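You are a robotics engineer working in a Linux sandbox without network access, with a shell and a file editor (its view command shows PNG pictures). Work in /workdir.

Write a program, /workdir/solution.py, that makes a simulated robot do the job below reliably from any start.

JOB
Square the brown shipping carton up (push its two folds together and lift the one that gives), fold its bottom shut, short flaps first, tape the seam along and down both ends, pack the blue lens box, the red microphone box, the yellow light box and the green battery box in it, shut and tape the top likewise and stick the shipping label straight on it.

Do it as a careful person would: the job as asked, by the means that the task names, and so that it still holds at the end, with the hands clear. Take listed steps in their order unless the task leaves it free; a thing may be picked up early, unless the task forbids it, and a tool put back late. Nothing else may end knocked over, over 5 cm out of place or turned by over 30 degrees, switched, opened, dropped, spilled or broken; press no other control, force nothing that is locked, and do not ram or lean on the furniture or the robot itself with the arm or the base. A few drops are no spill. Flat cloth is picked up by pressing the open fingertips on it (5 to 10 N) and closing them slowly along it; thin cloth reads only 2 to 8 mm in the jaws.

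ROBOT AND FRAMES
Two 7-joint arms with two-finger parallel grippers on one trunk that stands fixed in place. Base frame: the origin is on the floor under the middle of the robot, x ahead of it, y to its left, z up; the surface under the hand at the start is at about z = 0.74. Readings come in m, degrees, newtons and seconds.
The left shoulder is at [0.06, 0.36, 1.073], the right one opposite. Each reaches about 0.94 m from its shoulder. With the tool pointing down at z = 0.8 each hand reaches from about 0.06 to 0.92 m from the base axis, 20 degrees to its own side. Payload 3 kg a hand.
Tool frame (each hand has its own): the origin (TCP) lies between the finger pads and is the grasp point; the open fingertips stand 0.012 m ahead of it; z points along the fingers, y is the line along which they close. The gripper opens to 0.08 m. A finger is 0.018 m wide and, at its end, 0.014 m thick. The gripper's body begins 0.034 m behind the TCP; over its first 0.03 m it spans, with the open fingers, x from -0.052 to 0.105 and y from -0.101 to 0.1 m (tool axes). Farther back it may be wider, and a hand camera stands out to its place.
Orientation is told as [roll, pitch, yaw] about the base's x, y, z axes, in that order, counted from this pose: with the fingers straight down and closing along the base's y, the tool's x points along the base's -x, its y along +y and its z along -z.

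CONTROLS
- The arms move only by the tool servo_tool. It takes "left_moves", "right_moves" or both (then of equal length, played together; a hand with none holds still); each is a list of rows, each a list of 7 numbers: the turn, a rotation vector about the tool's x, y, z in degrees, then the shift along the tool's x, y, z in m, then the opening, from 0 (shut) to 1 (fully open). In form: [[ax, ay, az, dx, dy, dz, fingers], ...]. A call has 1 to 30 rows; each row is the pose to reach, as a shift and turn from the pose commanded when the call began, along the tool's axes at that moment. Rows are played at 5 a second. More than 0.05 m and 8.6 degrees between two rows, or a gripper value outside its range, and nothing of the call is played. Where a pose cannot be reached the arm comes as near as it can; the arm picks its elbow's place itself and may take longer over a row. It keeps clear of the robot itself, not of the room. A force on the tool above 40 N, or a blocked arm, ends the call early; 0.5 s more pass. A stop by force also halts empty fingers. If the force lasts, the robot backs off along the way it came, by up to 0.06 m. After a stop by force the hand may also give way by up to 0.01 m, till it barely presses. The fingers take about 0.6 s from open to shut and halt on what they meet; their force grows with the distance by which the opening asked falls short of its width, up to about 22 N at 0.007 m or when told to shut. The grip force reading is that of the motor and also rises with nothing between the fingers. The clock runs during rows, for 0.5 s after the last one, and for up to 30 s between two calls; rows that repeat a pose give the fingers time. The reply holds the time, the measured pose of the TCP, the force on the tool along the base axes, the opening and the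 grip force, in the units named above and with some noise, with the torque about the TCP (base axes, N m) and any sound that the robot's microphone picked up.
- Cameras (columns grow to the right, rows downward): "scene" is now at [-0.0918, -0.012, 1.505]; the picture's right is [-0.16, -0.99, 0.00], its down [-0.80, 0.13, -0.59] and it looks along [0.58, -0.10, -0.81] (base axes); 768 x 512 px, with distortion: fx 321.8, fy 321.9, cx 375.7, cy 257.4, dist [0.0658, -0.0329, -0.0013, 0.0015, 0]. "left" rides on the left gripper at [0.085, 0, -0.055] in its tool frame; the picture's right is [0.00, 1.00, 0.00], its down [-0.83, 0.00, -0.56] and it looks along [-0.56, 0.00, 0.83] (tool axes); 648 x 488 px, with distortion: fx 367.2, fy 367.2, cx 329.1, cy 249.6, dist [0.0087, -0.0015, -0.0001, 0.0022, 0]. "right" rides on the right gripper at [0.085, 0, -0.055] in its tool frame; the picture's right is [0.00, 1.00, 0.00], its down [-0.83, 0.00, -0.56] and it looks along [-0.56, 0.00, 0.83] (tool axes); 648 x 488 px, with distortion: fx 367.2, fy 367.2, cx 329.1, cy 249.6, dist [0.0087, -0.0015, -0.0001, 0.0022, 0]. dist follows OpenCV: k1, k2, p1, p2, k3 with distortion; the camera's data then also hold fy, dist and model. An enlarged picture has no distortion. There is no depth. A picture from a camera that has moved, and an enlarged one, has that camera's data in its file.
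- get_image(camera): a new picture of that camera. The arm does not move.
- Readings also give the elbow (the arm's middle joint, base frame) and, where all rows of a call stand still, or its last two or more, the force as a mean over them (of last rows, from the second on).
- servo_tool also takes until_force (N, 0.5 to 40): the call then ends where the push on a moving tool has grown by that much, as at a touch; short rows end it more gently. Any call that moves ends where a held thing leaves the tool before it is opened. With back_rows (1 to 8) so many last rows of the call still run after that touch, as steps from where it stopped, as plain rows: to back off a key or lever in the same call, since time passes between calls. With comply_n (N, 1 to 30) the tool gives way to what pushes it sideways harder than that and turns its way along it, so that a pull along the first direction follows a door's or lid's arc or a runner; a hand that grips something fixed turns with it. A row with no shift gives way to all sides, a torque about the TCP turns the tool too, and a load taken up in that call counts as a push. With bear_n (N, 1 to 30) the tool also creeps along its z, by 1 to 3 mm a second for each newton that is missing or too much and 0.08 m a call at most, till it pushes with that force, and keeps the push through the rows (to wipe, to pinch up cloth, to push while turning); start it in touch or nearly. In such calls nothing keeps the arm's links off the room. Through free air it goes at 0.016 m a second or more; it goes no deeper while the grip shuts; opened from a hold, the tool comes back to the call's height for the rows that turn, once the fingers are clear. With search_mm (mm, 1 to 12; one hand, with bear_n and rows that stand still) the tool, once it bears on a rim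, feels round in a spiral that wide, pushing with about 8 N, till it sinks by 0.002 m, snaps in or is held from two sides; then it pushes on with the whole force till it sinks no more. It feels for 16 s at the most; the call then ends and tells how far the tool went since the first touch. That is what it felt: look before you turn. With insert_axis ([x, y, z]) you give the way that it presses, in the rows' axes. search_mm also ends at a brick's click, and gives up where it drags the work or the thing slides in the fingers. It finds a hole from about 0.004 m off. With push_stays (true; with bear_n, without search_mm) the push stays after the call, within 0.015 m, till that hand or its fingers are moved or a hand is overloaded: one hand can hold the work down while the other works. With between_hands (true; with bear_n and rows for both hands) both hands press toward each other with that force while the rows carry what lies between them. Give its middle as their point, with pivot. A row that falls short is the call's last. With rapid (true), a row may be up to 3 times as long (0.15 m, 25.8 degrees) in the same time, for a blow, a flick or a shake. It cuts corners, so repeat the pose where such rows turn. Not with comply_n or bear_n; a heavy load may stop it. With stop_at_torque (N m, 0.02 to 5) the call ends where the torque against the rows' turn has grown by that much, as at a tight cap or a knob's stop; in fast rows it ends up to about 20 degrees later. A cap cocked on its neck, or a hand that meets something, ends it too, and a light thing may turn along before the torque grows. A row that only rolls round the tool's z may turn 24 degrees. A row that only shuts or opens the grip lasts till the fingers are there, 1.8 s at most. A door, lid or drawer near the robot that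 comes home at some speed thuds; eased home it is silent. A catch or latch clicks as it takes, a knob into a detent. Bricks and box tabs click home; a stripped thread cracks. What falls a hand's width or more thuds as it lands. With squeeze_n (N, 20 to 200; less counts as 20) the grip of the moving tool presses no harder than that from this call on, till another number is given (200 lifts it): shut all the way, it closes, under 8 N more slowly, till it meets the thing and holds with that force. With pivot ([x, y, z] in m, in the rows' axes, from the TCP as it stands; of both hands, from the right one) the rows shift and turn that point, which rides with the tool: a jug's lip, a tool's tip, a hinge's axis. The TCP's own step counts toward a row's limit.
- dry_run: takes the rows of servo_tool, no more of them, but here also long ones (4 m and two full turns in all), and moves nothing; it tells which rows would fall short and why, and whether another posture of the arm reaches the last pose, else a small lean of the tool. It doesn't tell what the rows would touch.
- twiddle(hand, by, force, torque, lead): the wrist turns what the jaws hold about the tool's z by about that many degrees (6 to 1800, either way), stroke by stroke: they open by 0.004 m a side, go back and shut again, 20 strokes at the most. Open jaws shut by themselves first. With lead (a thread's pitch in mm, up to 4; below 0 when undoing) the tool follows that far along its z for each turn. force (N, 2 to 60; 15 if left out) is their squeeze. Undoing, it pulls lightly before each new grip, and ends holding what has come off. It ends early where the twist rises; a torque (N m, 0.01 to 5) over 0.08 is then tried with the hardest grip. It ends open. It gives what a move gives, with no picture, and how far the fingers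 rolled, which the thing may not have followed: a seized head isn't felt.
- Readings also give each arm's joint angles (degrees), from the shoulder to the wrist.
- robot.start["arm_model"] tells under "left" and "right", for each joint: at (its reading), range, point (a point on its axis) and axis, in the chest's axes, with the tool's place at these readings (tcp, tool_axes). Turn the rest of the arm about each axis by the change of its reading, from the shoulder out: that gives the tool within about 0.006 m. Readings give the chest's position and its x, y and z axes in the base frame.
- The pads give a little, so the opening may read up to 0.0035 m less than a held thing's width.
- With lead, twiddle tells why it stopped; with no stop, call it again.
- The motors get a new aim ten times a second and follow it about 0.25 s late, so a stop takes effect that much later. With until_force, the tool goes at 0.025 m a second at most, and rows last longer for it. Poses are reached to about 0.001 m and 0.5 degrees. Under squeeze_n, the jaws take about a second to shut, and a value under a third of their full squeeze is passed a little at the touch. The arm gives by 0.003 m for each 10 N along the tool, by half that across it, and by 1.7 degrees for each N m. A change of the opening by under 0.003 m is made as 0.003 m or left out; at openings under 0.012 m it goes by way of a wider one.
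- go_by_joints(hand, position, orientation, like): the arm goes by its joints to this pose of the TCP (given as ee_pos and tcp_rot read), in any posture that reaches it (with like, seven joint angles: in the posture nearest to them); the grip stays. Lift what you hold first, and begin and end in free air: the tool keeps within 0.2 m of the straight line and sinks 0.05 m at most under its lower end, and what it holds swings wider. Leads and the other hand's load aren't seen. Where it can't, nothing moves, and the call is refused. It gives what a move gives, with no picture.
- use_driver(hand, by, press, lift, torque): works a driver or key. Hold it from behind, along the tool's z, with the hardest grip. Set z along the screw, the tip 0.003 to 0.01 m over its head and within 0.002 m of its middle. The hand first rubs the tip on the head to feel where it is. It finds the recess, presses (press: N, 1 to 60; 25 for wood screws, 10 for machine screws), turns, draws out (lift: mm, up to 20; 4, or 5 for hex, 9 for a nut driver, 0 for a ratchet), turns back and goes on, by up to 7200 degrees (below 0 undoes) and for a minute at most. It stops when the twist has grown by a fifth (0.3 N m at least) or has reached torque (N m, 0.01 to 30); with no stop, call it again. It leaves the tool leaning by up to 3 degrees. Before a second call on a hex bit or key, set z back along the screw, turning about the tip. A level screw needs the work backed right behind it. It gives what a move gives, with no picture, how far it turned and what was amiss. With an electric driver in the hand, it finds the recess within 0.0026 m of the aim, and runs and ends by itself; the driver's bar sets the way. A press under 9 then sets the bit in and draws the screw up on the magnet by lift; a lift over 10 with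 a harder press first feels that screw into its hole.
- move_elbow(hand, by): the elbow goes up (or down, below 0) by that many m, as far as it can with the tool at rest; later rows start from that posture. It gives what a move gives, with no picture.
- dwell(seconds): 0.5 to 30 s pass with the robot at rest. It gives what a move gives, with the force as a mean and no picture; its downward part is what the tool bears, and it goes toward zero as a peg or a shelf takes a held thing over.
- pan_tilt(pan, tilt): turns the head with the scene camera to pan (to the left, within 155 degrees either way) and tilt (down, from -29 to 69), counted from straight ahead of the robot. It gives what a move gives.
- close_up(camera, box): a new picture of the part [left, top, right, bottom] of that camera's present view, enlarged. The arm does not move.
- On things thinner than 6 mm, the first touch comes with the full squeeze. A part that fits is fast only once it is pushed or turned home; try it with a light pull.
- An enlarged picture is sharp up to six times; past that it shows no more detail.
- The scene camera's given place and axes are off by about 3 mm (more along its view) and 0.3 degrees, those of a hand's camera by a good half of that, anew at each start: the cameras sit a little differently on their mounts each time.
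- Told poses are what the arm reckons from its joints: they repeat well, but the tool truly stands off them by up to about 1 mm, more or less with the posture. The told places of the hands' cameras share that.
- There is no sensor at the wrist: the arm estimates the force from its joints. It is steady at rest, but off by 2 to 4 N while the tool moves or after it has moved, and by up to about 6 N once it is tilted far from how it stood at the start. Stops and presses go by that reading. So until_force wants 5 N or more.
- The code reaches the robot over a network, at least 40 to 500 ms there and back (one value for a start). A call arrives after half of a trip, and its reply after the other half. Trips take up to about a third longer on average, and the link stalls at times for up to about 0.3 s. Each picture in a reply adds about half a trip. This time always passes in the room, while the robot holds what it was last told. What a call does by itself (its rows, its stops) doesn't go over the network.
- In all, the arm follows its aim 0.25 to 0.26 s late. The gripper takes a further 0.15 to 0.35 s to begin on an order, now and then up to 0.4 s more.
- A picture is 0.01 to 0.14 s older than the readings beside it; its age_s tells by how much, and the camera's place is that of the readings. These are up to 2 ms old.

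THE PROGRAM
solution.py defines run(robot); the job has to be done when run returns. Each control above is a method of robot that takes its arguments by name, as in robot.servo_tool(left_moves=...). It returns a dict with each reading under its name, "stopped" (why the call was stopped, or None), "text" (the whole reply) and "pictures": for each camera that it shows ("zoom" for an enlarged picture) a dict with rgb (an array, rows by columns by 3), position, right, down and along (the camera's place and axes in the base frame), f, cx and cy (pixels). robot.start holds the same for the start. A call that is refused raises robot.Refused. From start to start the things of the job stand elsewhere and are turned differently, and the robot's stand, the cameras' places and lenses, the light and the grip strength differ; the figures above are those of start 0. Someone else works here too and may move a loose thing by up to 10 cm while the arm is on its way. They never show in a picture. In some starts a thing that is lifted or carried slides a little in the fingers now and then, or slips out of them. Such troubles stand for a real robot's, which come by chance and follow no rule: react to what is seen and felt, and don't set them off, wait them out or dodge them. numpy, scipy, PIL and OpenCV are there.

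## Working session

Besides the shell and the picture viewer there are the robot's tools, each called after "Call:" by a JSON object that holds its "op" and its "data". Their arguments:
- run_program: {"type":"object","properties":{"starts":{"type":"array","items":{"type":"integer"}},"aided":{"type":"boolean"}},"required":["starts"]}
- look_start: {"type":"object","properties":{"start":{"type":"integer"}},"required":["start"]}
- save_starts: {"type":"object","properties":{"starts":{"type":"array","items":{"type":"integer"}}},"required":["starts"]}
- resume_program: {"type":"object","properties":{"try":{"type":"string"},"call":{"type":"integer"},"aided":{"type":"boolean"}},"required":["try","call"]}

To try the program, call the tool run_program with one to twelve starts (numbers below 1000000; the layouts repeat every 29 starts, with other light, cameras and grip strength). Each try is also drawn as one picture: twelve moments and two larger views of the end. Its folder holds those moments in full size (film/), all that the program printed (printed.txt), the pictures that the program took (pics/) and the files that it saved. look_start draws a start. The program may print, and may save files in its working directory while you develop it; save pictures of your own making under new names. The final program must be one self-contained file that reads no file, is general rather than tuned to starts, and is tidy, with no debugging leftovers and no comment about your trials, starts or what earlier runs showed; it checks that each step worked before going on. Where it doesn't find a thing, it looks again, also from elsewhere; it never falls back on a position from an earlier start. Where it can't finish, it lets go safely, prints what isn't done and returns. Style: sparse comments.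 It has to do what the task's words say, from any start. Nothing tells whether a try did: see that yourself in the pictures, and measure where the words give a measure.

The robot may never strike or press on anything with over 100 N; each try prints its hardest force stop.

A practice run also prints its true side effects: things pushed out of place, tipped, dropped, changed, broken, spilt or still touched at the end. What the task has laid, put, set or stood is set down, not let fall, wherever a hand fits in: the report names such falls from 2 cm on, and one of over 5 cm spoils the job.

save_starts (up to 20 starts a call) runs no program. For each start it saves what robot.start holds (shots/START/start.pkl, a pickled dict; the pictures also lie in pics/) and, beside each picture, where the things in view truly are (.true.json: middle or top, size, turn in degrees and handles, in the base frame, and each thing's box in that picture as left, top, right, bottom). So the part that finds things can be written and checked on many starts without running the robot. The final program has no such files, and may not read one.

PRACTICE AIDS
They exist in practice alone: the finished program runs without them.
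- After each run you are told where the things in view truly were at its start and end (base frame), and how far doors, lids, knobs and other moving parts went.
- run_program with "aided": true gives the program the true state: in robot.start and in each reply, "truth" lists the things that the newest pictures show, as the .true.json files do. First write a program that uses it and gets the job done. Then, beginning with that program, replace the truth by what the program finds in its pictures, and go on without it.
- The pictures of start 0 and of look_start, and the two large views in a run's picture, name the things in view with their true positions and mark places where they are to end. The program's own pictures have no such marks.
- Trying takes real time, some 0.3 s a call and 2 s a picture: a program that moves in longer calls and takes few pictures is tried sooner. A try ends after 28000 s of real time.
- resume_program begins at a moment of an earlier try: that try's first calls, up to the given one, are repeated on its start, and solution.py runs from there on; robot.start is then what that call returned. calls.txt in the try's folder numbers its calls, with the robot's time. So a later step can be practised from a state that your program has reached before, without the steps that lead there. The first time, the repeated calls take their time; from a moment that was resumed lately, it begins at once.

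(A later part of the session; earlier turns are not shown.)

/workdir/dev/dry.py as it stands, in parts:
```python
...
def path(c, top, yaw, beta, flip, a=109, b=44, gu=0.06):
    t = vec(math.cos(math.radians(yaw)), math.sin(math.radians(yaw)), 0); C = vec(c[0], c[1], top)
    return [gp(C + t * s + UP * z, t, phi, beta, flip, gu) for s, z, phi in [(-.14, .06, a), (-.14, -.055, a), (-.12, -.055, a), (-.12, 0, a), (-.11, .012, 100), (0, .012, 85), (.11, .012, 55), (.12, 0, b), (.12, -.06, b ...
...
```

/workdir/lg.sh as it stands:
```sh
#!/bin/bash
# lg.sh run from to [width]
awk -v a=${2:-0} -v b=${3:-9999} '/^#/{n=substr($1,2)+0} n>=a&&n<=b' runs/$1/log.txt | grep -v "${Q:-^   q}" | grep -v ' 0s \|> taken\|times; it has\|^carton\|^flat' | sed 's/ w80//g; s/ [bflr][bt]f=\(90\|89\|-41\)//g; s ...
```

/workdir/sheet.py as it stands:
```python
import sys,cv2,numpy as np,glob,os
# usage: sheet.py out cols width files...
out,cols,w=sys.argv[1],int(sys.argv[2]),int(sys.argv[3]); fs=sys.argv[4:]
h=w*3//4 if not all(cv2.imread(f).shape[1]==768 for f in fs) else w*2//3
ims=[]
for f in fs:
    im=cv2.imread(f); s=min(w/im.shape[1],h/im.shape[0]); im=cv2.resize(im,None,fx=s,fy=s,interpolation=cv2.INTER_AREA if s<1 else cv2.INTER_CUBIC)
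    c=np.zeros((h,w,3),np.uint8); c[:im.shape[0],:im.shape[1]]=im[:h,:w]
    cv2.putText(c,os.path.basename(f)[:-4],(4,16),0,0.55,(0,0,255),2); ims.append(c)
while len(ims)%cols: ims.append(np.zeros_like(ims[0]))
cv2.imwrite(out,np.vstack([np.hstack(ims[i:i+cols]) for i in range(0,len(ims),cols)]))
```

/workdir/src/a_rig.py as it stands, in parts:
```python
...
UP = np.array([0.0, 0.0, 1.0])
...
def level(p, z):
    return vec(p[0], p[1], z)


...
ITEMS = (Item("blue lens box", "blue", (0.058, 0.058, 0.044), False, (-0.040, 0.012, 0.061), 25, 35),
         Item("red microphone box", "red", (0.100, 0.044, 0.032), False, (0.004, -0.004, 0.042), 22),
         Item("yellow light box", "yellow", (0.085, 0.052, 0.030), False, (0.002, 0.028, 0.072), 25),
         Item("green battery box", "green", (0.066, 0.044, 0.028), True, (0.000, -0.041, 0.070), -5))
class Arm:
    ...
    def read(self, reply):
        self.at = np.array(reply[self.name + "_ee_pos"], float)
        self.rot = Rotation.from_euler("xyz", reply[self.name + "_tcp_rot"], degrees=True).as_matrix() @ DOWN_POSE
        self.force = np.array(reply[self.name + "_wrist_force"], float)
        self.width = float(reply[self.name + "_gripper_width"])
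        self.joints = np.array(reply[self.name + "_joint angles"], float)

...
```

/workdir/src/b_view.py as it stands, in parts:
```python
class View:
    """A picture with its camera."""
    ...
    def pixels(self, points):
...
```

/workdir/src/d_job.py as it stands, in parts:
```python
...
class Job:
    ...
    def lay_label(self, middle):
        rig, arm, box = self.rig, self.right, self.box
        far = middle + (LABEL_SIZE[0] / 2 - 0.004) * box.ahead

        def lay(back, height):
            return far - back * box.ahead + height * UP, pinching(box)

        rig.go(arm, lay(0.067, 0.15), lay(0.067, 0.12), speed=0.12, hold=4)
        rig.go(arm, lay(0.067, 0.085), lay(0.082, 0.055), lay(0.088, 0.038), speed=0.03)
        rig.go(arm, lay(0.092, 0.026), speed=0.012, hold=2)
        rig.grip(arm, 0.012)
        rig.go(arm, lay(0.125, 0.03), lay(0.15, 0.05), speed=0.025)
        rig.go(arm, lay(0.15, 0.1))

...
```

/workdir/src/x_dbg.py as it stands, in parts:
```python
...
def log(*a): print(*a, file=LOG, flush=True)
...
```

```bash
cd /workdir && ./lg.sh 047_start34 0 999 | sed 's/L\[[^]]*\] F\[[^]]*\]//; s/ label\[.*//' | tr '\n' ' ' | sed 's/#/\n#/g' | cut -c1-170
```

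```text
#1 459s __init__:350  R[.541,-.16,1.033] F[2,0,1]  C[.539,.112,.792] y0 t90 battery[.542,-.009,.789] y1 t0 
#3 461s park:364  R[.541,-.16,1.033] F[2,0,0]  gun[.691,-.322,.779] y0 t0      L ([.75, -.447, .825], -9.0, 0, [.824, .826]) [ .0002 -.0002  .0001] 
#4 464s take_label:679  R[.54,-.03,1.034] F[2,1,-2] w40       L ([.75, -.447, .825], -9.0, 0, [.824, .826]) [-.0004 -.0001  .0008] 
#5 468s take_label:679  R[.72,-.446,.966] F[1,1,-3] w40  board[.69,-.385,.745] y-90 t0 feeder[.776,-.447,.787] y-90 t0 tray[.68,.295,.747] y-90 t0      L ([.75, -.447, .8
#8 470s take_label:691  R[.673,-.447,.883] F[1,0,-2] w40       L ([.75, -.447, .825], -9.0, 0, [.824, .826]) [-.0001  .0002  .001 ] 
#9 471s take_label:691  R[.674,-.448,.832] F[2,1,-2] w40       L ([.75, -.447, .825], -9.0, 0, [.824, .826]) [ .0003 -.0007  .0004] 
#10 472s take_label:692  R[.708,-.448,.832] F[1,0,-2] w40       L ([.75, -.447, .825], -9.0, 0, [.824, .826]) [-.0001 -.001   .0004] 
#11 474s take_label:693  R[.712,-.447,.835] F[2,0,-2] w40       L ([.75, -.447, .826], -9.0, 0, [.825, .826]) [.0005 0.     .0005] 
#12 477s take_label:693  R[.712,-.447,.846] F[3,1,-4] w40       L ([.751, -.447, .83], -9.0, 0, [.825, .836]) [-.0002  .0001  .0004] 
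#13 479s take_label:693  R[.717,-.447,.855] F[1,1,-4] w40       L ([.753, -.447, .835], -9.0, 0, [.825, .846]) [ 0.      .0001 -0.    ] 
#14 481s take_label:693  R[.717,-.447,.856] F[2,1,-3] w30       L ([.754, -.447, .838], -9.0, 0, [.825, .85]) [ .0006 -.0001  .0002] 
#15 482s take_label:693  R[.715,-.447,.856] F[3,1,-3] w20       L ([.756, -.447, .839], -9.0, 0, [.825, .853]) [ .0004 -.0001  .001 ] 
#16 484s take_label:693  R[.714,-.447,.854] F[2,1,-2] w12       L ([.756, -.447, .84], -9.0, 0, [.825, .854]) [ .0003 -.0001  .0006] 
#17 486s take_label:693  R[.71,-.447,.851] F[1,0,-3] w0       L ([.757, -.447, .84], -9.0, 2, [.825, .855]) [-.0001 -.0001  .0009] 
#18 488s take_label:694  R[.722,-.447,.886] F[2,1,-2] w0       L ([.765, -.447, .857], -9.0, 35, [.825, .89]) [ .0005 -.0001  .0005] 
#19 491s take_label:694  R[.735,-.447,.986] F[2,0,-2] w0       L ([.764, -.447, .943], -9.0, 58, [.896, .99]) [-.0001 -.0003  .0006] 
#20 496s lay_label:703  R[.496,-.01,.996] F[2,1,-3] w0       L ([.525, -.01, .953], -9.0, 57, [.906, 1.0]) [ 0.     -0.      .0005] 
#21 498s lay_label:703  R[.497,-.01,.966] F[2,0,-2] w0       L ([.525, -.01, .923], -9.0, 57, [.876, .97]) [.0003 .0001 .001 ] 
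#22 500s lay_label:704  R[.497,-.01,.93] F[3,1,0] w0       L ([.529, -.01, .889], -9.0, 53, [.845, .934]) [ .0005 -.0004  .0001] 
#23 502s lay_label:704  R[.482,-.011,.901] F[3,1,-2] w0       L ([.525, -.011, .875], -9.0, 31, [.845, .905]) [ .0003 -.0007  .0007] 
#24 503s lay_label:704  R[.476,-.01,.883] F[3,-1,-1] w0       L ([.521, -.011, .866], -9.0, 19, [.845, .888]) [ .0002 -.0005  .0004] 
#25 505s lay_label:705  R[.472,-.011,.871] F[2,1,-2] w0       L ([.519, -.011, .86], -9.0, 2, [.845, .876]) [ .0008 -.0008  .0004] 
#26 507s lay_label:706  R[.472,-.011,.871] F[3,1,-2] w12       L ([.516, -.011, .859], -9.0, 15, [.845, .874]) [ .0006 -.0006  .0003] 
#27 509s lay_label:707  R[.439,-.01,.875] F[3,0,-2] w12       L ([.513, -.011, .845], -9.0, 1, [.845, .846]) [.0006 .0001 .0004] 
#28 511s lay_label:707  R[.414,-.01,.895] F[2,1,-3] w12       L ([.513, -.011, .845], -9.0, 1, [.845, .846]) [ .0005 -.0001  .0003] 
#29 512s lay_label:708  R[.414,-.01,.946] F[2,0,-2] w12       L ([.513, -.011, .845], -9.0, 1, [.845, .846]) [ .001  -.0004  .0007] 
#30 514s stick_label:717  R[.511,-.01,.946] F[1,1,-1]       L ([.513, -.011, .845], -9.0, 1, [.845, .846]) [.0005 .0002 .0009] 
#31 516s stick_label:719  R[.511,-.011,.865] F[1,2,0]       L ([.513, -.011, .845], -9.0, 1, [.845, .846]) [ .0007 -.0006  .0004] 
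#32 518s stick_label:720  R[.511,-.01,.858] F[-1,0,9]       L ([.513, -.011, .845], -9.0, 0, [.845, .845]) [ .0009 -.0005  .0037] 
#33 519s stick_label:720  R[.511,-.01,.858] F[-1,0,9]       L ([.513, -.011, .845], -9.0, 0, [.845, .845]) [ .0009 -.0004  .0037] 
#34 520s stick_label:720  R[.511,-.01,.866] F[2,1,0]       L ([.513, -.011, .845], -9.0, 0, [.845, .845]) [ .0006 -.0004  .0006] 
#35 522s stick_label:719  R[.511,-.01,.866] F[2,1,0] w42       L ([.513, -.011, .845], -9.0, 0, [.845, .845]) [ .0005 -.0004  .0006] 
#36 524s stick_label:720  R[.511,-.011,.858] F[-1,-2,9] w42       L ([.513, -.011, .845], -9.0, 0, [.845, .845]) [ .001  -.0007  .0036] 
#37 524s stick_label:720  R[.511,-.011,.858] F[-1,-2,9] w42       L ([.513, -.011, .845], -9.0, 0, [.845, .845]) [ .001  -.0007  .0036] 
#38 526s stick_label:720  R[.511,-.011,.866] F[1,2,-1] w42       L ([.513, -.011, .845], -9.0, 0, [.845, .845]) [ .0004 -.0007  .001 ] 
#39 528s stick_label:719  R[.511,-.01,.866] F[2,1,-1] w0       L ([.513, -.011, .845], -9.0, 0, [.845, .845]) [ .0001 -.0002  .0007] 
#40 530s stick_label:720  R[.511,-.011,.858] F[-1,-1,9] w0       L ([.513, -.011, .845], -9.0, 0, [.845, .845]) [ .0005 -.0006  .0036] 
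#41 530s stick_label:720  R[.511,-.011,.858] F[-1,-1,9] w0       L ([.513, -.011, .845], -9.0, 0, [.845, .845]) [ .0005 -.0006  .0036] 
#42 532s stick_label:720  R[.511,-.01,.866] F[2,2,-1] w0       L ([.513, -.011, .845], -9.0, 0, [.845, .845]) [ .0001 -.0001  .0006] 
#43 533s stick_label:721  R[.51,-.01,.966] F[1,2,-1] w0       L ([.513, -.011, .845], -9.0, 0, [.845, .845]) [-.0001  .0003  .0008] 
#44 535s look:359  R[.541,-.161,1.034] F[2,2,1]       L ([.513, -.011, .845], -9.0, 0, [.845, .845]) [ .0008 -.0008  .0012] 
#45 537s look:359  R[.541,-.16,1.034] F[2,2,0]  
```

```bash
cd /workdir && sed -i 's/lay(0.092, 0.026)/lay(0.093, 0.024)/' src/d_job.py && sed -i 's/s\/0\\.\\(\[0-9\]\\)\/.\\1\/g/s\/\\([^0-9]\\)0\\.\\([0-9]\\)\/\\1.\\2\/g/' lg.sh && cat lg.sh | tail -1 | cut -c100-; python3 - <<'E'
import json,glob
fs=[]
for l in open('runs/046_start35/looks.jsonl'):
    d=json.loads(l); print(d['kind'],d['pics'],d['true'].get('flaps'))
E
ls runs/046_start35/pics | head -12
```

```text
:-^   q}" | grep -v ' 0s \|> taken\|times; it has\|^carton\|^flat' | sed 's/ w80//g; s/ [bflr][bt]f=\(90\|89\|-41\)//g; s/ lw=8[89]//; s/\([^0-9]\)0\.\([0-9]\)/\1.\2/g; s/ (the readings are from.*//' | cut -c1-${4:-200}
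survey [[3, ['scene']], [4, ['zoom']]] None
flat [[7, ['left']], [8, ['right']], [9, ['zoom']]] None
flat [[17, ['left']], [18, ['right']], [19, ['zoom']]] None
carton [[35, ['left']], [36, ['right']], [37, ['zoom']]] [0.1, 0.0, 0.1, 0.0]
carton [[45, ['left']], [46, ['right']], [47, ['zoom']]] [0.1, 0.0, 93.9, 92.4]
carton [[53, ['left']], [54, ['right']], [55, ['zoom']]] [43.4, 43.8, 93.7, 92.3]
carton [[67, ['left']], [68, ['right']], [69, ['zoom']]] [43.4, 43.7, 93.7, 92.3]
gun [[71, ['right']]] None
carton [[102, ['left']], [103, ['right']], [104, ['zoom']]] [90.3, 90.3, 93.7, 92.2]
carton [[117, ['left']], [118, ['right']], [119, ['zoom']]] [1.0, 0.6, 0.0, 0.0]
carton [[125, ['left']], [126, ['right']], [127, ['zoom']]] [-41.7, -41.5, 0.0, 0.0]
blue [[131, ['left']]] None
red [[142, ['left']]] None
yellow [[153, ['left']]] None
green [[164, ['left']]] None
carton [[176, ['left']], [177, ['right']], [178, ['zoom']]] [-41.6, -41.3, 0.0, 0.0]
carton [[197, ['left']], [198, ['right']], [199, ['zoom']]] [43.4, 43.6, 87.7, 87.7]
carton [[208, ['left']], [209, ['right']], [210, ['zoom']]] [43.1, 43.4, 87.7, 87.7]
gun [[212, ['right']]] None
carton [[244, ['left']], [245, ['right']], [246, ['zoom']]] [90.3, 90.2, 90.0, 90.0]
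label [[249, ['right']]] None
carton [[269, ['left']], [270, ['right']], [271, ['zoom']]] [90.2, 90.2, 89.9, 89.9]
000_left.json
000_left.png
000_right.json
000_right.png
000_scene.json
000_scene.png
002_scene.json
002_scene.png
003_zoom.json
003_zoom.png
006_left.json
006_left.png
```

```bash
cd /workdir && P=runs/046_start35/pics; python3 sheet.py v/a.png 4 400 $P/002_scene.png $P/003_zoom.png $P/006_left.png $P/007_right.png $P/034_left.png $P/035_right.png $P/036_zoom.png $P/044_left.png $P/052_left.png $P/054_zoom.png $P/101_left.png $P/103_zoom.png $P/116_left.png $P/175_left.png $P/176_right.png $P/177_zoom.png
```

```text
[ WARN:0@0.076] global loadsave.cpp:275 findDecoder imread_('runs/046_start35/pics/007_right.png'): can't open/read file: check file path/integrity
Traceback (most recent call last):
  File "/workdir/sheet.py", line 7, in <module>
    im=cv2.imread(f); s=min(w/im.shape[1],h/im.shape[0]); im=cv2.resize(im,None,fx=s,fy=s,interpolation=cv2.INTER_AREA if s<1 else cv2.INTER_CUBIC)
                              ^^^^^^^^
AttributeError: 'NoneType' object has no attribute 'shape'
```

View /workdir/v/a.png

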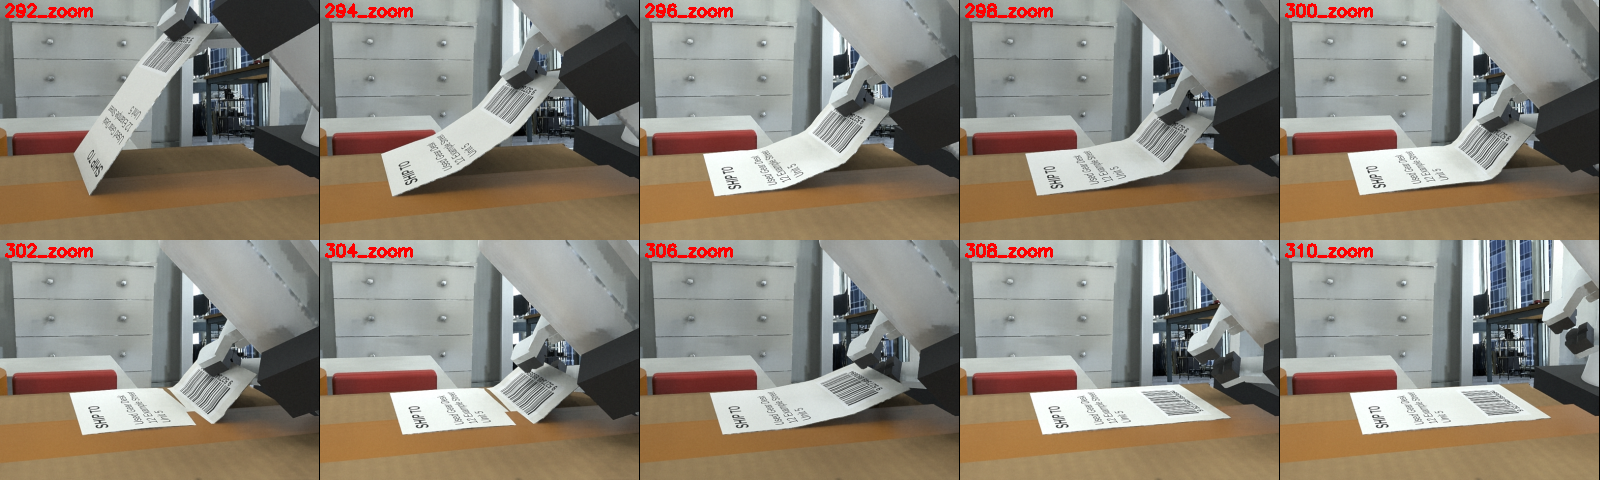

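```bash
cd /workdir && ls runs/046_start35/pics | grep png | tr '\n' ' ' | sed 's/.png//g' | cut -c1-700; echo; cat runs/046_start35/pics/003_zoom.json | tr -d ' \n' | cut -c1-500; echo; cat runs/046_start35/pics/006_left.json | tr -d ' \n' | cut -c1-600; echo; head -12 runs/046_start35/calls.txt; cat tools.py | head -30
```

```text
000_left 000_right 000_scene 002_scene 003_zoom 006_left 008_right 009_zoom 019_left 020_right 021_zoom 043_left 044_right 045_zoom 056_left 057_right 058_zoom 067_left 068_right 069_zoom 084_left 085_right 086_zoom 089_right 090_scene 128_left 129_right 130_zoom 145_left 146_right 147_zoom 154_left 155_right 156_zoom 161_left 173_left 186_left 198_left 212_left 213_right 214_zoom 235_left 236_right 237_zoom 246_left 247_right 248_zoom 251_right 252_scene 286_left 287_right 288_zoom 291_right 292_scene 312_left 313_right 314_zoom 

{"position":[-0.0891,-0.0106,1.5081],"right":[-0.1408,-0.99,0.0],"down":[-0.7753,0.1103,-0.6219],"along":[0.6157,-0.0876,-0.7831],"f":703.8,"cx":391.3,"cy":260.5,"age_s":0.025}

{"position":[0.4453,0.1961,1.019],"right":[0.9993,-0.0385,0.0027],"down":[-0.0295,-0.7143,0.6992],"along":[-0.025,-0.6988,-0.7149],"f":367.2,"cx":329.1,"cy":249.6,"fy":367.2,"dist":[0.0087,-0.0015,-0.0001,0.0022,0],"model":"radial","age_s":0.051}

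1 3.9 s servo_tool
2 4.1 s get_image
3 4.5 s close_up
4 7.4 s servo_tool
5 8.9 s go_by_joints
6 9.1 s get_image
7 9.5 s get_image
8 9.9 s close_up
9 12.1 s servo_tool
10 13.3 s servo_tool
11 15.0 s servo_tool
12 16.2 s servo_tool
import json,cv2,numpy as np,sys
exec(open('/workdir/dev/core.py').read())
np.set_printoptions(precision=4, suppress=True, linewidth=200)
def load(f):
    f=f[:-4] if f.endswith('.png') else f
    d=json.load(open(f+'.json')); d['rgb']=cv2.imread(f+'.png')[...,::-1].copy(); return View(d)
def tri(*obs):
    A=np.zeros((3,3));b=np.zeros(3)
    for v,px in obs:
        d=unit(v.rays([px])[0]); M=np.eye(3)-np.outer(d,d); A+=M; b+=M@v.at
    p=np.linalg.solve(A,b); return p,[np.round(v.pixels(p)-px,1) for v,px in obs]
def ortho(v,o,ex,ey,xr,yr,res,grid=0.01):
    xs=np.arange(xr[0],xr[1],res); ys=np.arange(yr[1],yr[0],-res)
    P=np.asarray(o,float)+xs[None,:,None]*np.asarray(ex,float)+ys[:,None,None]*np.asarray(ey,float)
    im=v.sample(P)[...,::-1].copy(); ov=im.copy()
    if grid:
        for x in np.arange(np.ceil(xr[0]/grid)*grid,xr[1],grid):
            c=int(round((x-xr[0])/res)); cv2.line(ov,(c,0),(c,im.shape[0]),(0,255,255),1); cv2.putText(im,'%d'%round(x*1000),(c+2,12),0,0.38,(0,0,255),1)
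        for y in np.arange(np.ceil(yr[0]/grid)*grid,yr[1],grid):
            c=int(round((yr[1]-y)/res)); cv2.line(ov,(0,c),(im.shape[1],c),(0,255,255),1); cv2.putText(im,'%d'%round(y*1000),(2,c-2),0,0.38,(0,0,255),1)
        im=cv2.addWeighted(im,0.75,ov,0.25,0)
    return im
exec(open('/workdir/dev/kin.py').read())
import pickle
def chains(i=0):
    d=pickle.load(open(f'/workdir/shots/{i}/start.pkl','rb'))
    return {n:Chain(d['arm_model'][n],np.array(d['chest position']),d['chest axes']) for n in ('left','right')}
```

```bash
cd /workdir && cat > ds.py <<'E'
import json, glob, os, sys, re, pickle
for f in ('src/a_rig.py','src/b_view.py'): exec(compile(open('/workdir/'+f).read(),f,'exec'))
np.set_printoptions(precision=4, suppress=True, linewidth=200)
def load(f):
    f=f[:-4] if f.endswith('.png') else f
    d=json.load(open(f+'.json')); d['rgb']=cv2.imread(f+'.png')[...,::-1].copy(); v=View(d); v.file=f+'.png'; return v
def obj(d):
    if d is None: return None
    return (Box if 'flaps' in d else Spot)(**{k:(np.array(v) if k=='at' else tuple(v) if k=='flaps' else v) for k,v in d.items()})
def looks(run):
    fs=[f for f in sorted(glob.glob('/workdir/runs/%s/pics/*.png'%run)) if '/000_' not in f]; out=[]; i=0
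    for l in open('/workdir/runs/%s/looks.jsonl'%run):
        d=json.loads(l); files=[]
        for n,(c,) in d['pics']:
            while i<len(fs) and not fs[i].endswith(c+'.png'): i+=1
            if i<len(fs): files.append(fs[i]); i+=1
        if len(files)==len(d['pics']): out.append(dict(kind=d['kind'],guess=obj(d['guess']),true=obj(d['true']),files=files,run=run))
    return out
RUNS=[os.path.basename(os.path.dirname(f)) for f in sorted(glob.glob('/workdir/runs/*/looks.jsonl')) if open(f).readline().startswith('{"kind": "survey"')]
E
python3 - <<'E'
exec(open('/workdir/ds.py').read())
print(RUNS)
L=looks('046_start35'); f=[l['files'] for l in L]
sel=f[0]+f[1][:2]+f[3]+f[4][:1]+[f[5][0],f[5][2],f[8][0],f[8][2],f[9][0]]+f[15]
os.system('python3 sheet.py v/a.png 4 400 '+' '.join(sel))
E
```

```text
['039_start30', '039_start34', '041_start30', '041_start34', '041_start35', '041_start39', '041_start49', '041_start50', '042_start30', '042_start34', '042_start47', '042_start50', '046_start30', '046_start34', '046_start35', '046_start47']
```

View /workdir/v/a.png

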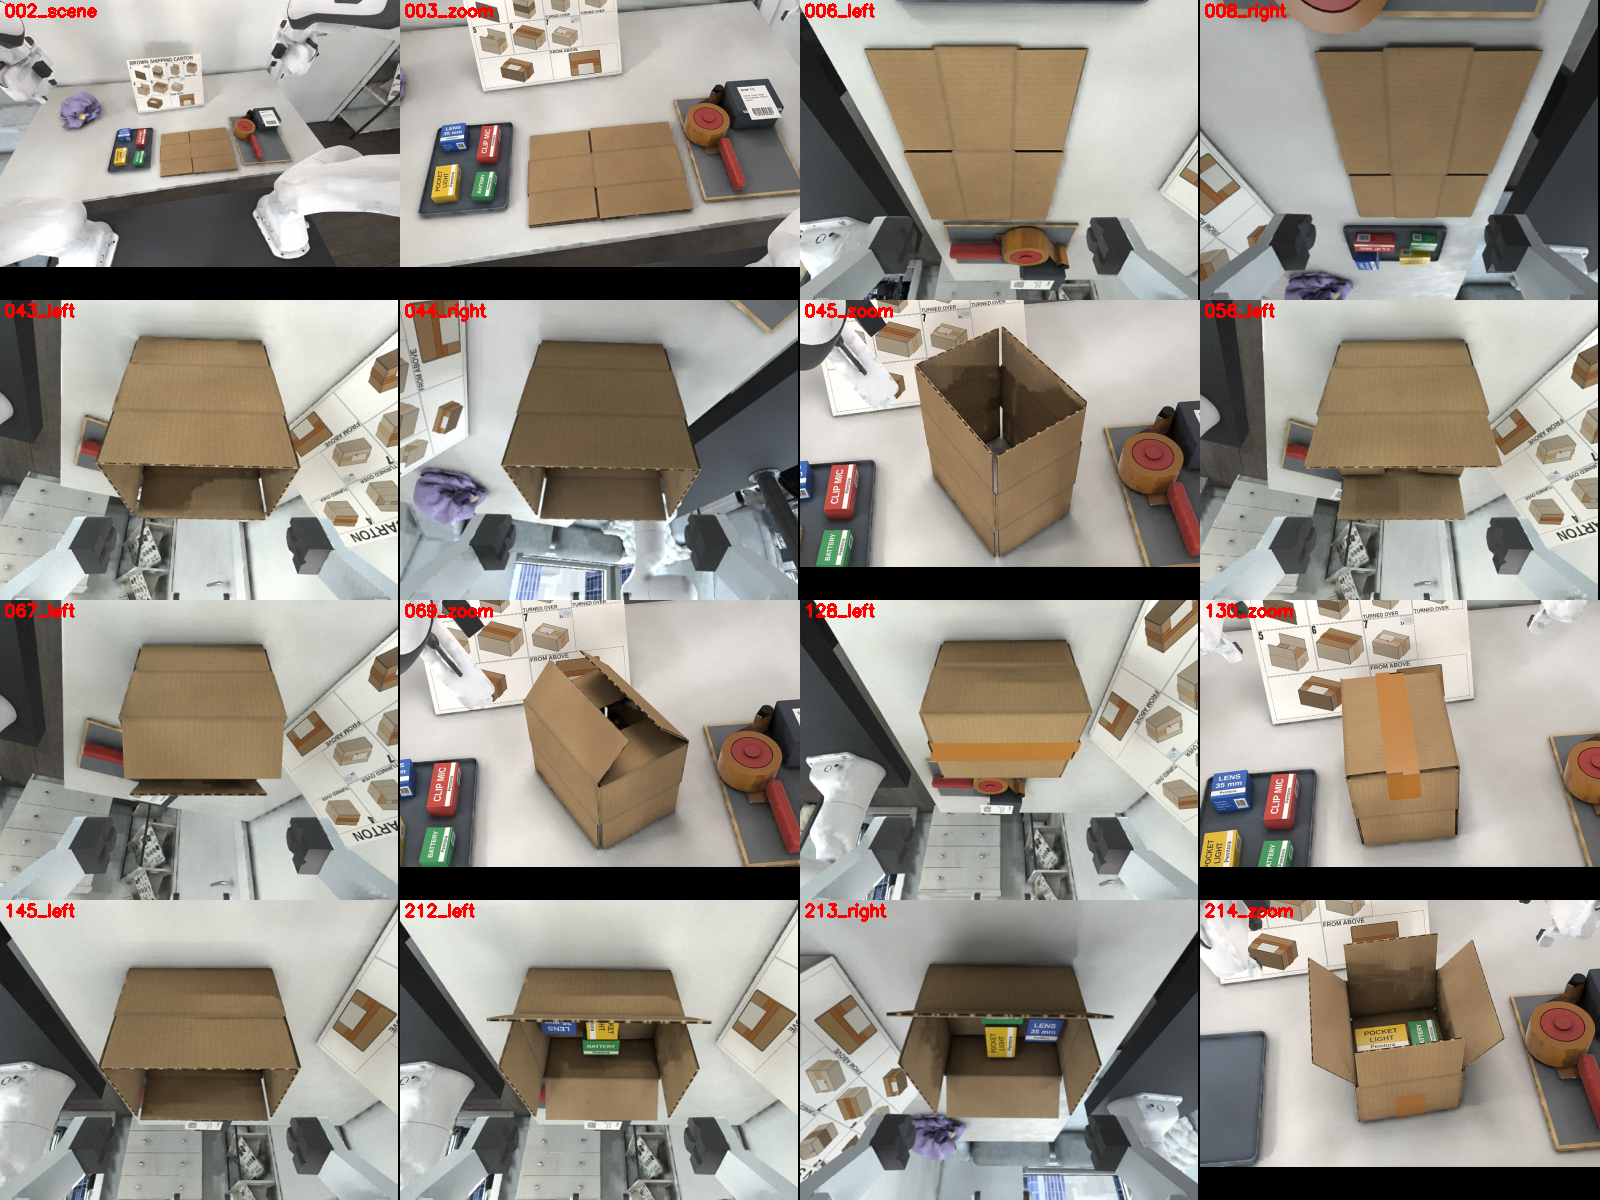

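```bash
cd /workdir && cat >> ds.py <<'E'
def ortho(v,o,ex,ey,xr,yr,res,grid=0.01):
    xs=np.arange(xr[0],xr[1],res); ys=np.arange(yr[1],yr[0],-res)
    P=np.asarray(o,float)+xs[None,:,None]*np.asarray(ex,float)+ys[:,None,None]*np.asarray(ey,float)
    uv=v.pixels(P).astype(np.float32); im=cv2.remap(v.rgb,uv[...,0],uv[...,1],cv2.INTER_LINEAR)[...,::-1].copy()
    if grid:
        for x in np.arange(np.ceil(xr[0]/grid)*grid,xr[1],grid):
            c=int(round((x-xr[0])/res)); cv2.line(im,(c,0),(c,8),(0,255,255),1); cv2.putText(im,'%d'%round(x*1000),(c-8,20),0,0.33,(0,0,255),1)
        for y in np.arange(np.ceil(yr[0]/grid)*grid,yr[1],grid):
            c=int(round((yr[1]-y)/res)); cv2.line(im,(0,c),(im.shape[1],c) if abs(y)<1e-6 else (40,c),(0,255,255),1); cv2.putText(im,'%d'%round(y*1000),(2,c-2),0,0.38,(0,0,255),1)
    return im
E
python3 - <<'E'
exec(open('/workdir/ds.py').read())
rows=[]
for run in ('042_start50','046_start34','046_start35','046_start47'):
    L=[l for l in looks(run) if l['kind']=='carton' and l['true'].flaps[0]>85]; ims=[]
    for l in L[:2]:
        b=l['true']; ims.append(ortho(load(l['files'][2]),b.at-0.114*b.ahead,-b.left,UP,(-.05,.05),(-.11,.015),.0005,.02))
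    rows.append(np.hstack(ims))
top=np.hstack(rows)
L=looks('046_start35')
sel=[l['files'][0] for l in L if l['kind'] in ('gun','label','blue','red','yellow','green')][1:]+L[-1]['files'][1:]
os.system('python3 sheet.py v/b.png 4 400 '+' '.join(sel)); cv2.imwrite('v/a.png',np.vstack([top,cv2.imread('v/b.png')]))
E
```

```text
(no output)
```

View /workdir/v/a.png

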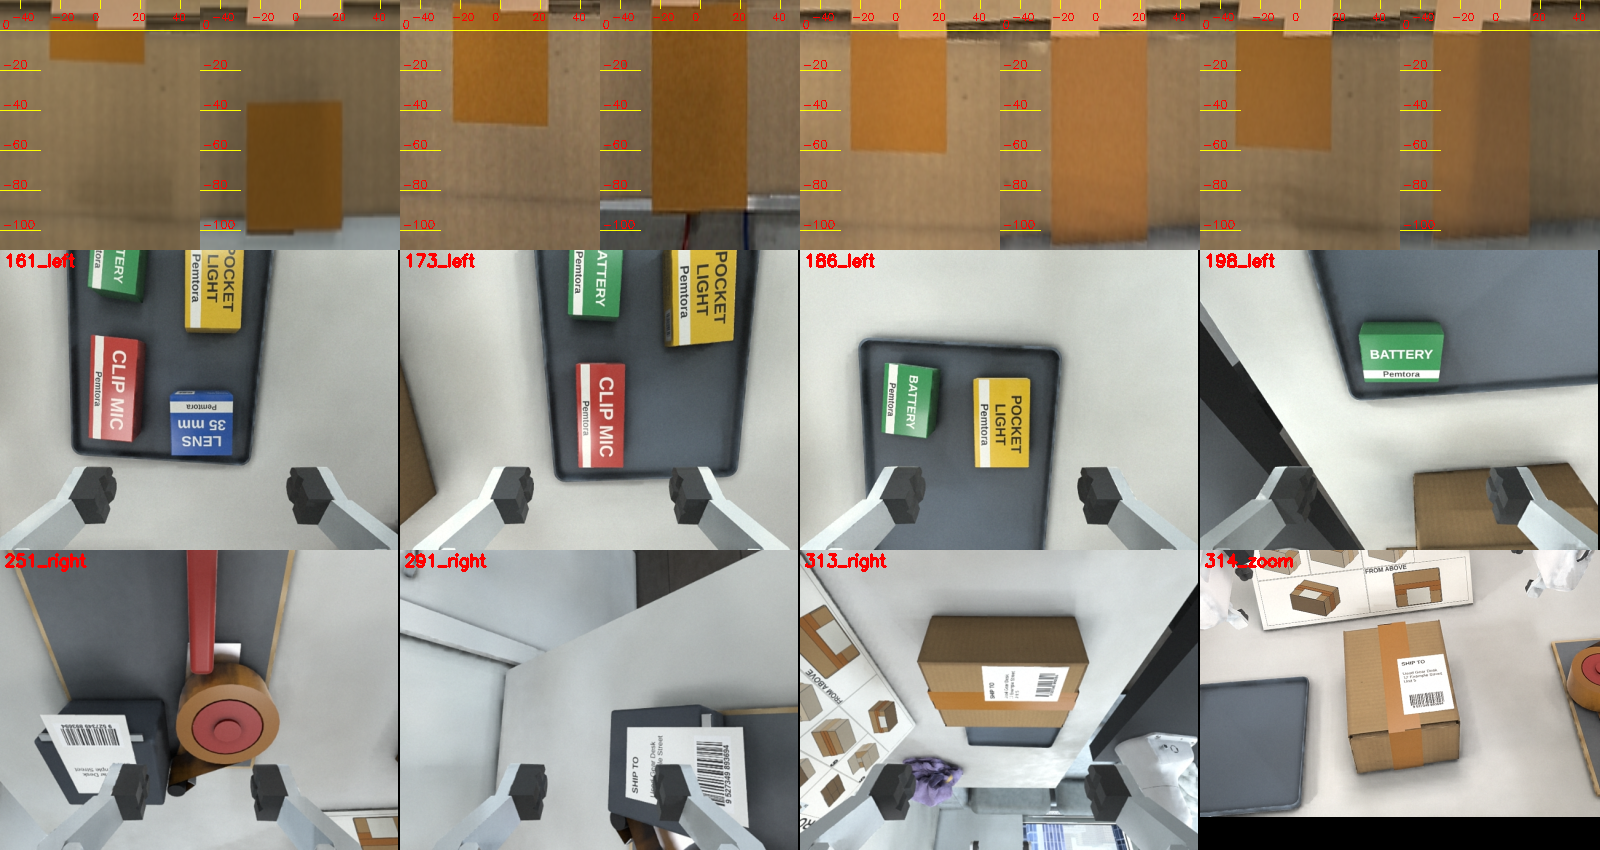

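```bash
cd /workdir && python3 - <<'E'
exec(open('/workdir/ds.py').read())
def feats(v):
    im=np.log(v.rgb.astype(np.float32)+6); ab=np.stack([im[...,0]-im[...,1],im[...,1]-im[...,2]],-1)
    m=(np.abs(ab).max(-1)<0.2)&(im[...,1]>np.log(90)); w=np.median(ab[m],0); return ab-w,w,v.rgb[...,1],np.median(v.rgb[...,1][m])
def at(v,F,P):
    uv=v.pixels(P).reshape(-1,2); ok=(uv>0).all(1)&(uv<v.size-1).all(1); uv=uv[ok].astype(int); return F[uv[:,1],uv[:,0]]
from collections import defaultdict
S=defaultdict(list)
def grid(s,z,xr,yr): return level(s.at,z)+np.linspace(*xr,15)[:,None,None]*s.ahead+np.linspace(*yr,15)[None,:,None]*s.left
def add(k,v,P):
    ab,w,g,tb=feats(v); x=at(v,ab,P); 
    if len(x): S[k].append([*np.median(x,0),np.median(at(v,g,P))/tb])
    S['white'].append([*w,tb/255])
for run in RUNS:
    for l in looks(run):
        t=l['true']; k=l['kind']; V=[load(f) for f in l['files']]
        if k=='flat':
            for v in V: add('flat',v,grid(t,.75,(-.1,.1),(-.15,.15)))
        if k=='carton' and t.flaps[0]>85:
            for v,sd in zip(V,(1,-1,0)):
                add('tape',v,grid(t,t.at[2]+.002,(.04,.1),(-.015,.015))); add('top',v,grid(t,t.at[2]+.002,(-.1,.1),(.035,.07)))
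                if sd: add('wall',v,t.at+sd*.084*t.left+np.linspace(-.1,.1,9)[:,None,None]*t.ahead-np.linspace(.01,.09,9)[None,:,None]*UP)
                else:
                    add('endtape',v,t.at-.114*t.ahead+np.linspace(-.01,.01,9)[:,None,None]*t.left-np.linspace(.01,.04,9)[None,:,None]*UP)
                    add('endwall',v,t.at-.114*t.ahead+np.linspace(.04,.07,9)[:,None,None]*t.left-np.linspace(.01,.04,9)[None,:,None]*UP)
        if k in ('blue','red','yellow','green'):
            it=[i for i in ITEMS if i.colour==k][0]; add(k,V[0],grid(t,.744+it.size[2],(-it.size[0]/2.2,it.size[0]/2.2),(-it.size[1]/2.2,it.size[1]/2.2)))
            add('tray',V[0],grid(t,.744,(-.02,.02),(.034,.04)))
        if k=='gun':
            add('handle',V[0],grid(t,.794,(-.06,0),(-.006,.006))); add('disc',V[0],grid(t,.805,(.05,.09),(.01,.045))); add('roll',V[0],grid(t,.803,(.065,.077),(.067,.077))); add('board',V[0],grid(t,.75,(-.06,-.03),(-.07,-.04)))
        if k=='survey':
            add('label',V[0],grid(t,.825,(-.05,.05),(-.03,.03))); add('feeder',V[0],grid(t,.825,(.065,.085),(-.03,.03)))
for k,x in S.items():
    x=np.array(x); print('%-8s'%k,len(x),*['%5.2f %5.2f %5.2f |'%tuple(np.percentile(x[:,i],[0,50,100])) for i in range(3)])
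E
```

```text
label    16  0.01  0.01  0.02 |  0.00  0.02  0.02 |  1.03  1.10  1.14 |
white    423 -0.11 -0.02  0.06 | -0.05  0.02  0.07 |  0.45  0.75  0.91 |
feeder   16 -0.04 -0.03 -0.00 | -0.06 -0.04 -0.02 |  0.32  0.34  0.58 |
flat     93  0.18  0.19  0.21 |  0.28  0.29  0.30 |  0.60  0.64  0.73 |
handle   16  0.67  0.70  0.75 |  0.01  0.02  0.03 |  0.36  0.41  0.44 |
disc     16  0.64  0.66  0.68 |  0.01  0.02  0.02 |  0.42  0.43  0.45 |
roll     16  0.31  0.32  0.32 |  0.34  0.37  0.39 |  0.59  0.61  0.65 |
board    16 -0.03 -0.02 -0.01 | -0.06 -0.03 -0.03 |  0.48  0.51  0.53 |
tape     51  0.20  0.38  0.40 |  0.31  0.68  0.72 |  0.58  0.63  0.74 |
top      51  0.18  0.19  0.20 |  0.29  0.30  0.31 |  0.67  0.73  0.80 |
wall     34  0.18  0.20  0.21 |  0.27  0.30  0.33 |  0.34  0.44  0.61 |
endtape  17  0.18  0.39  0.43 |  0.26  0.64  0.94 |  0.42  0.55  0.64 |
endwall  17  0.17  0.18  0.20 |  0.26  0.27  0.29 |  0.59  0.64  0.72 |
blue     8 -0.41 -0.31 -0.25 | -0.54 -0.49 -0.45 |  0.45  0.49  0.55 |
tray     32 -0.20 -0.08 -0.05 | -0.33 -0.09 -0.04 |  0.24  0.40  0.79 |
red      8  0.64  0.82  0.92 |  0.03  0.06  0.07 |  0.32  0.38  0.46 |
yellow   8  0.17  0.17  0.18 |  0.79  0.86  0.93 |  0.89  0.92  0.96 |
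green    8 -0.67 -0.65 -0.59 |  0.39  0.44  0.46 |  0.85  1.10  1.13 |
```

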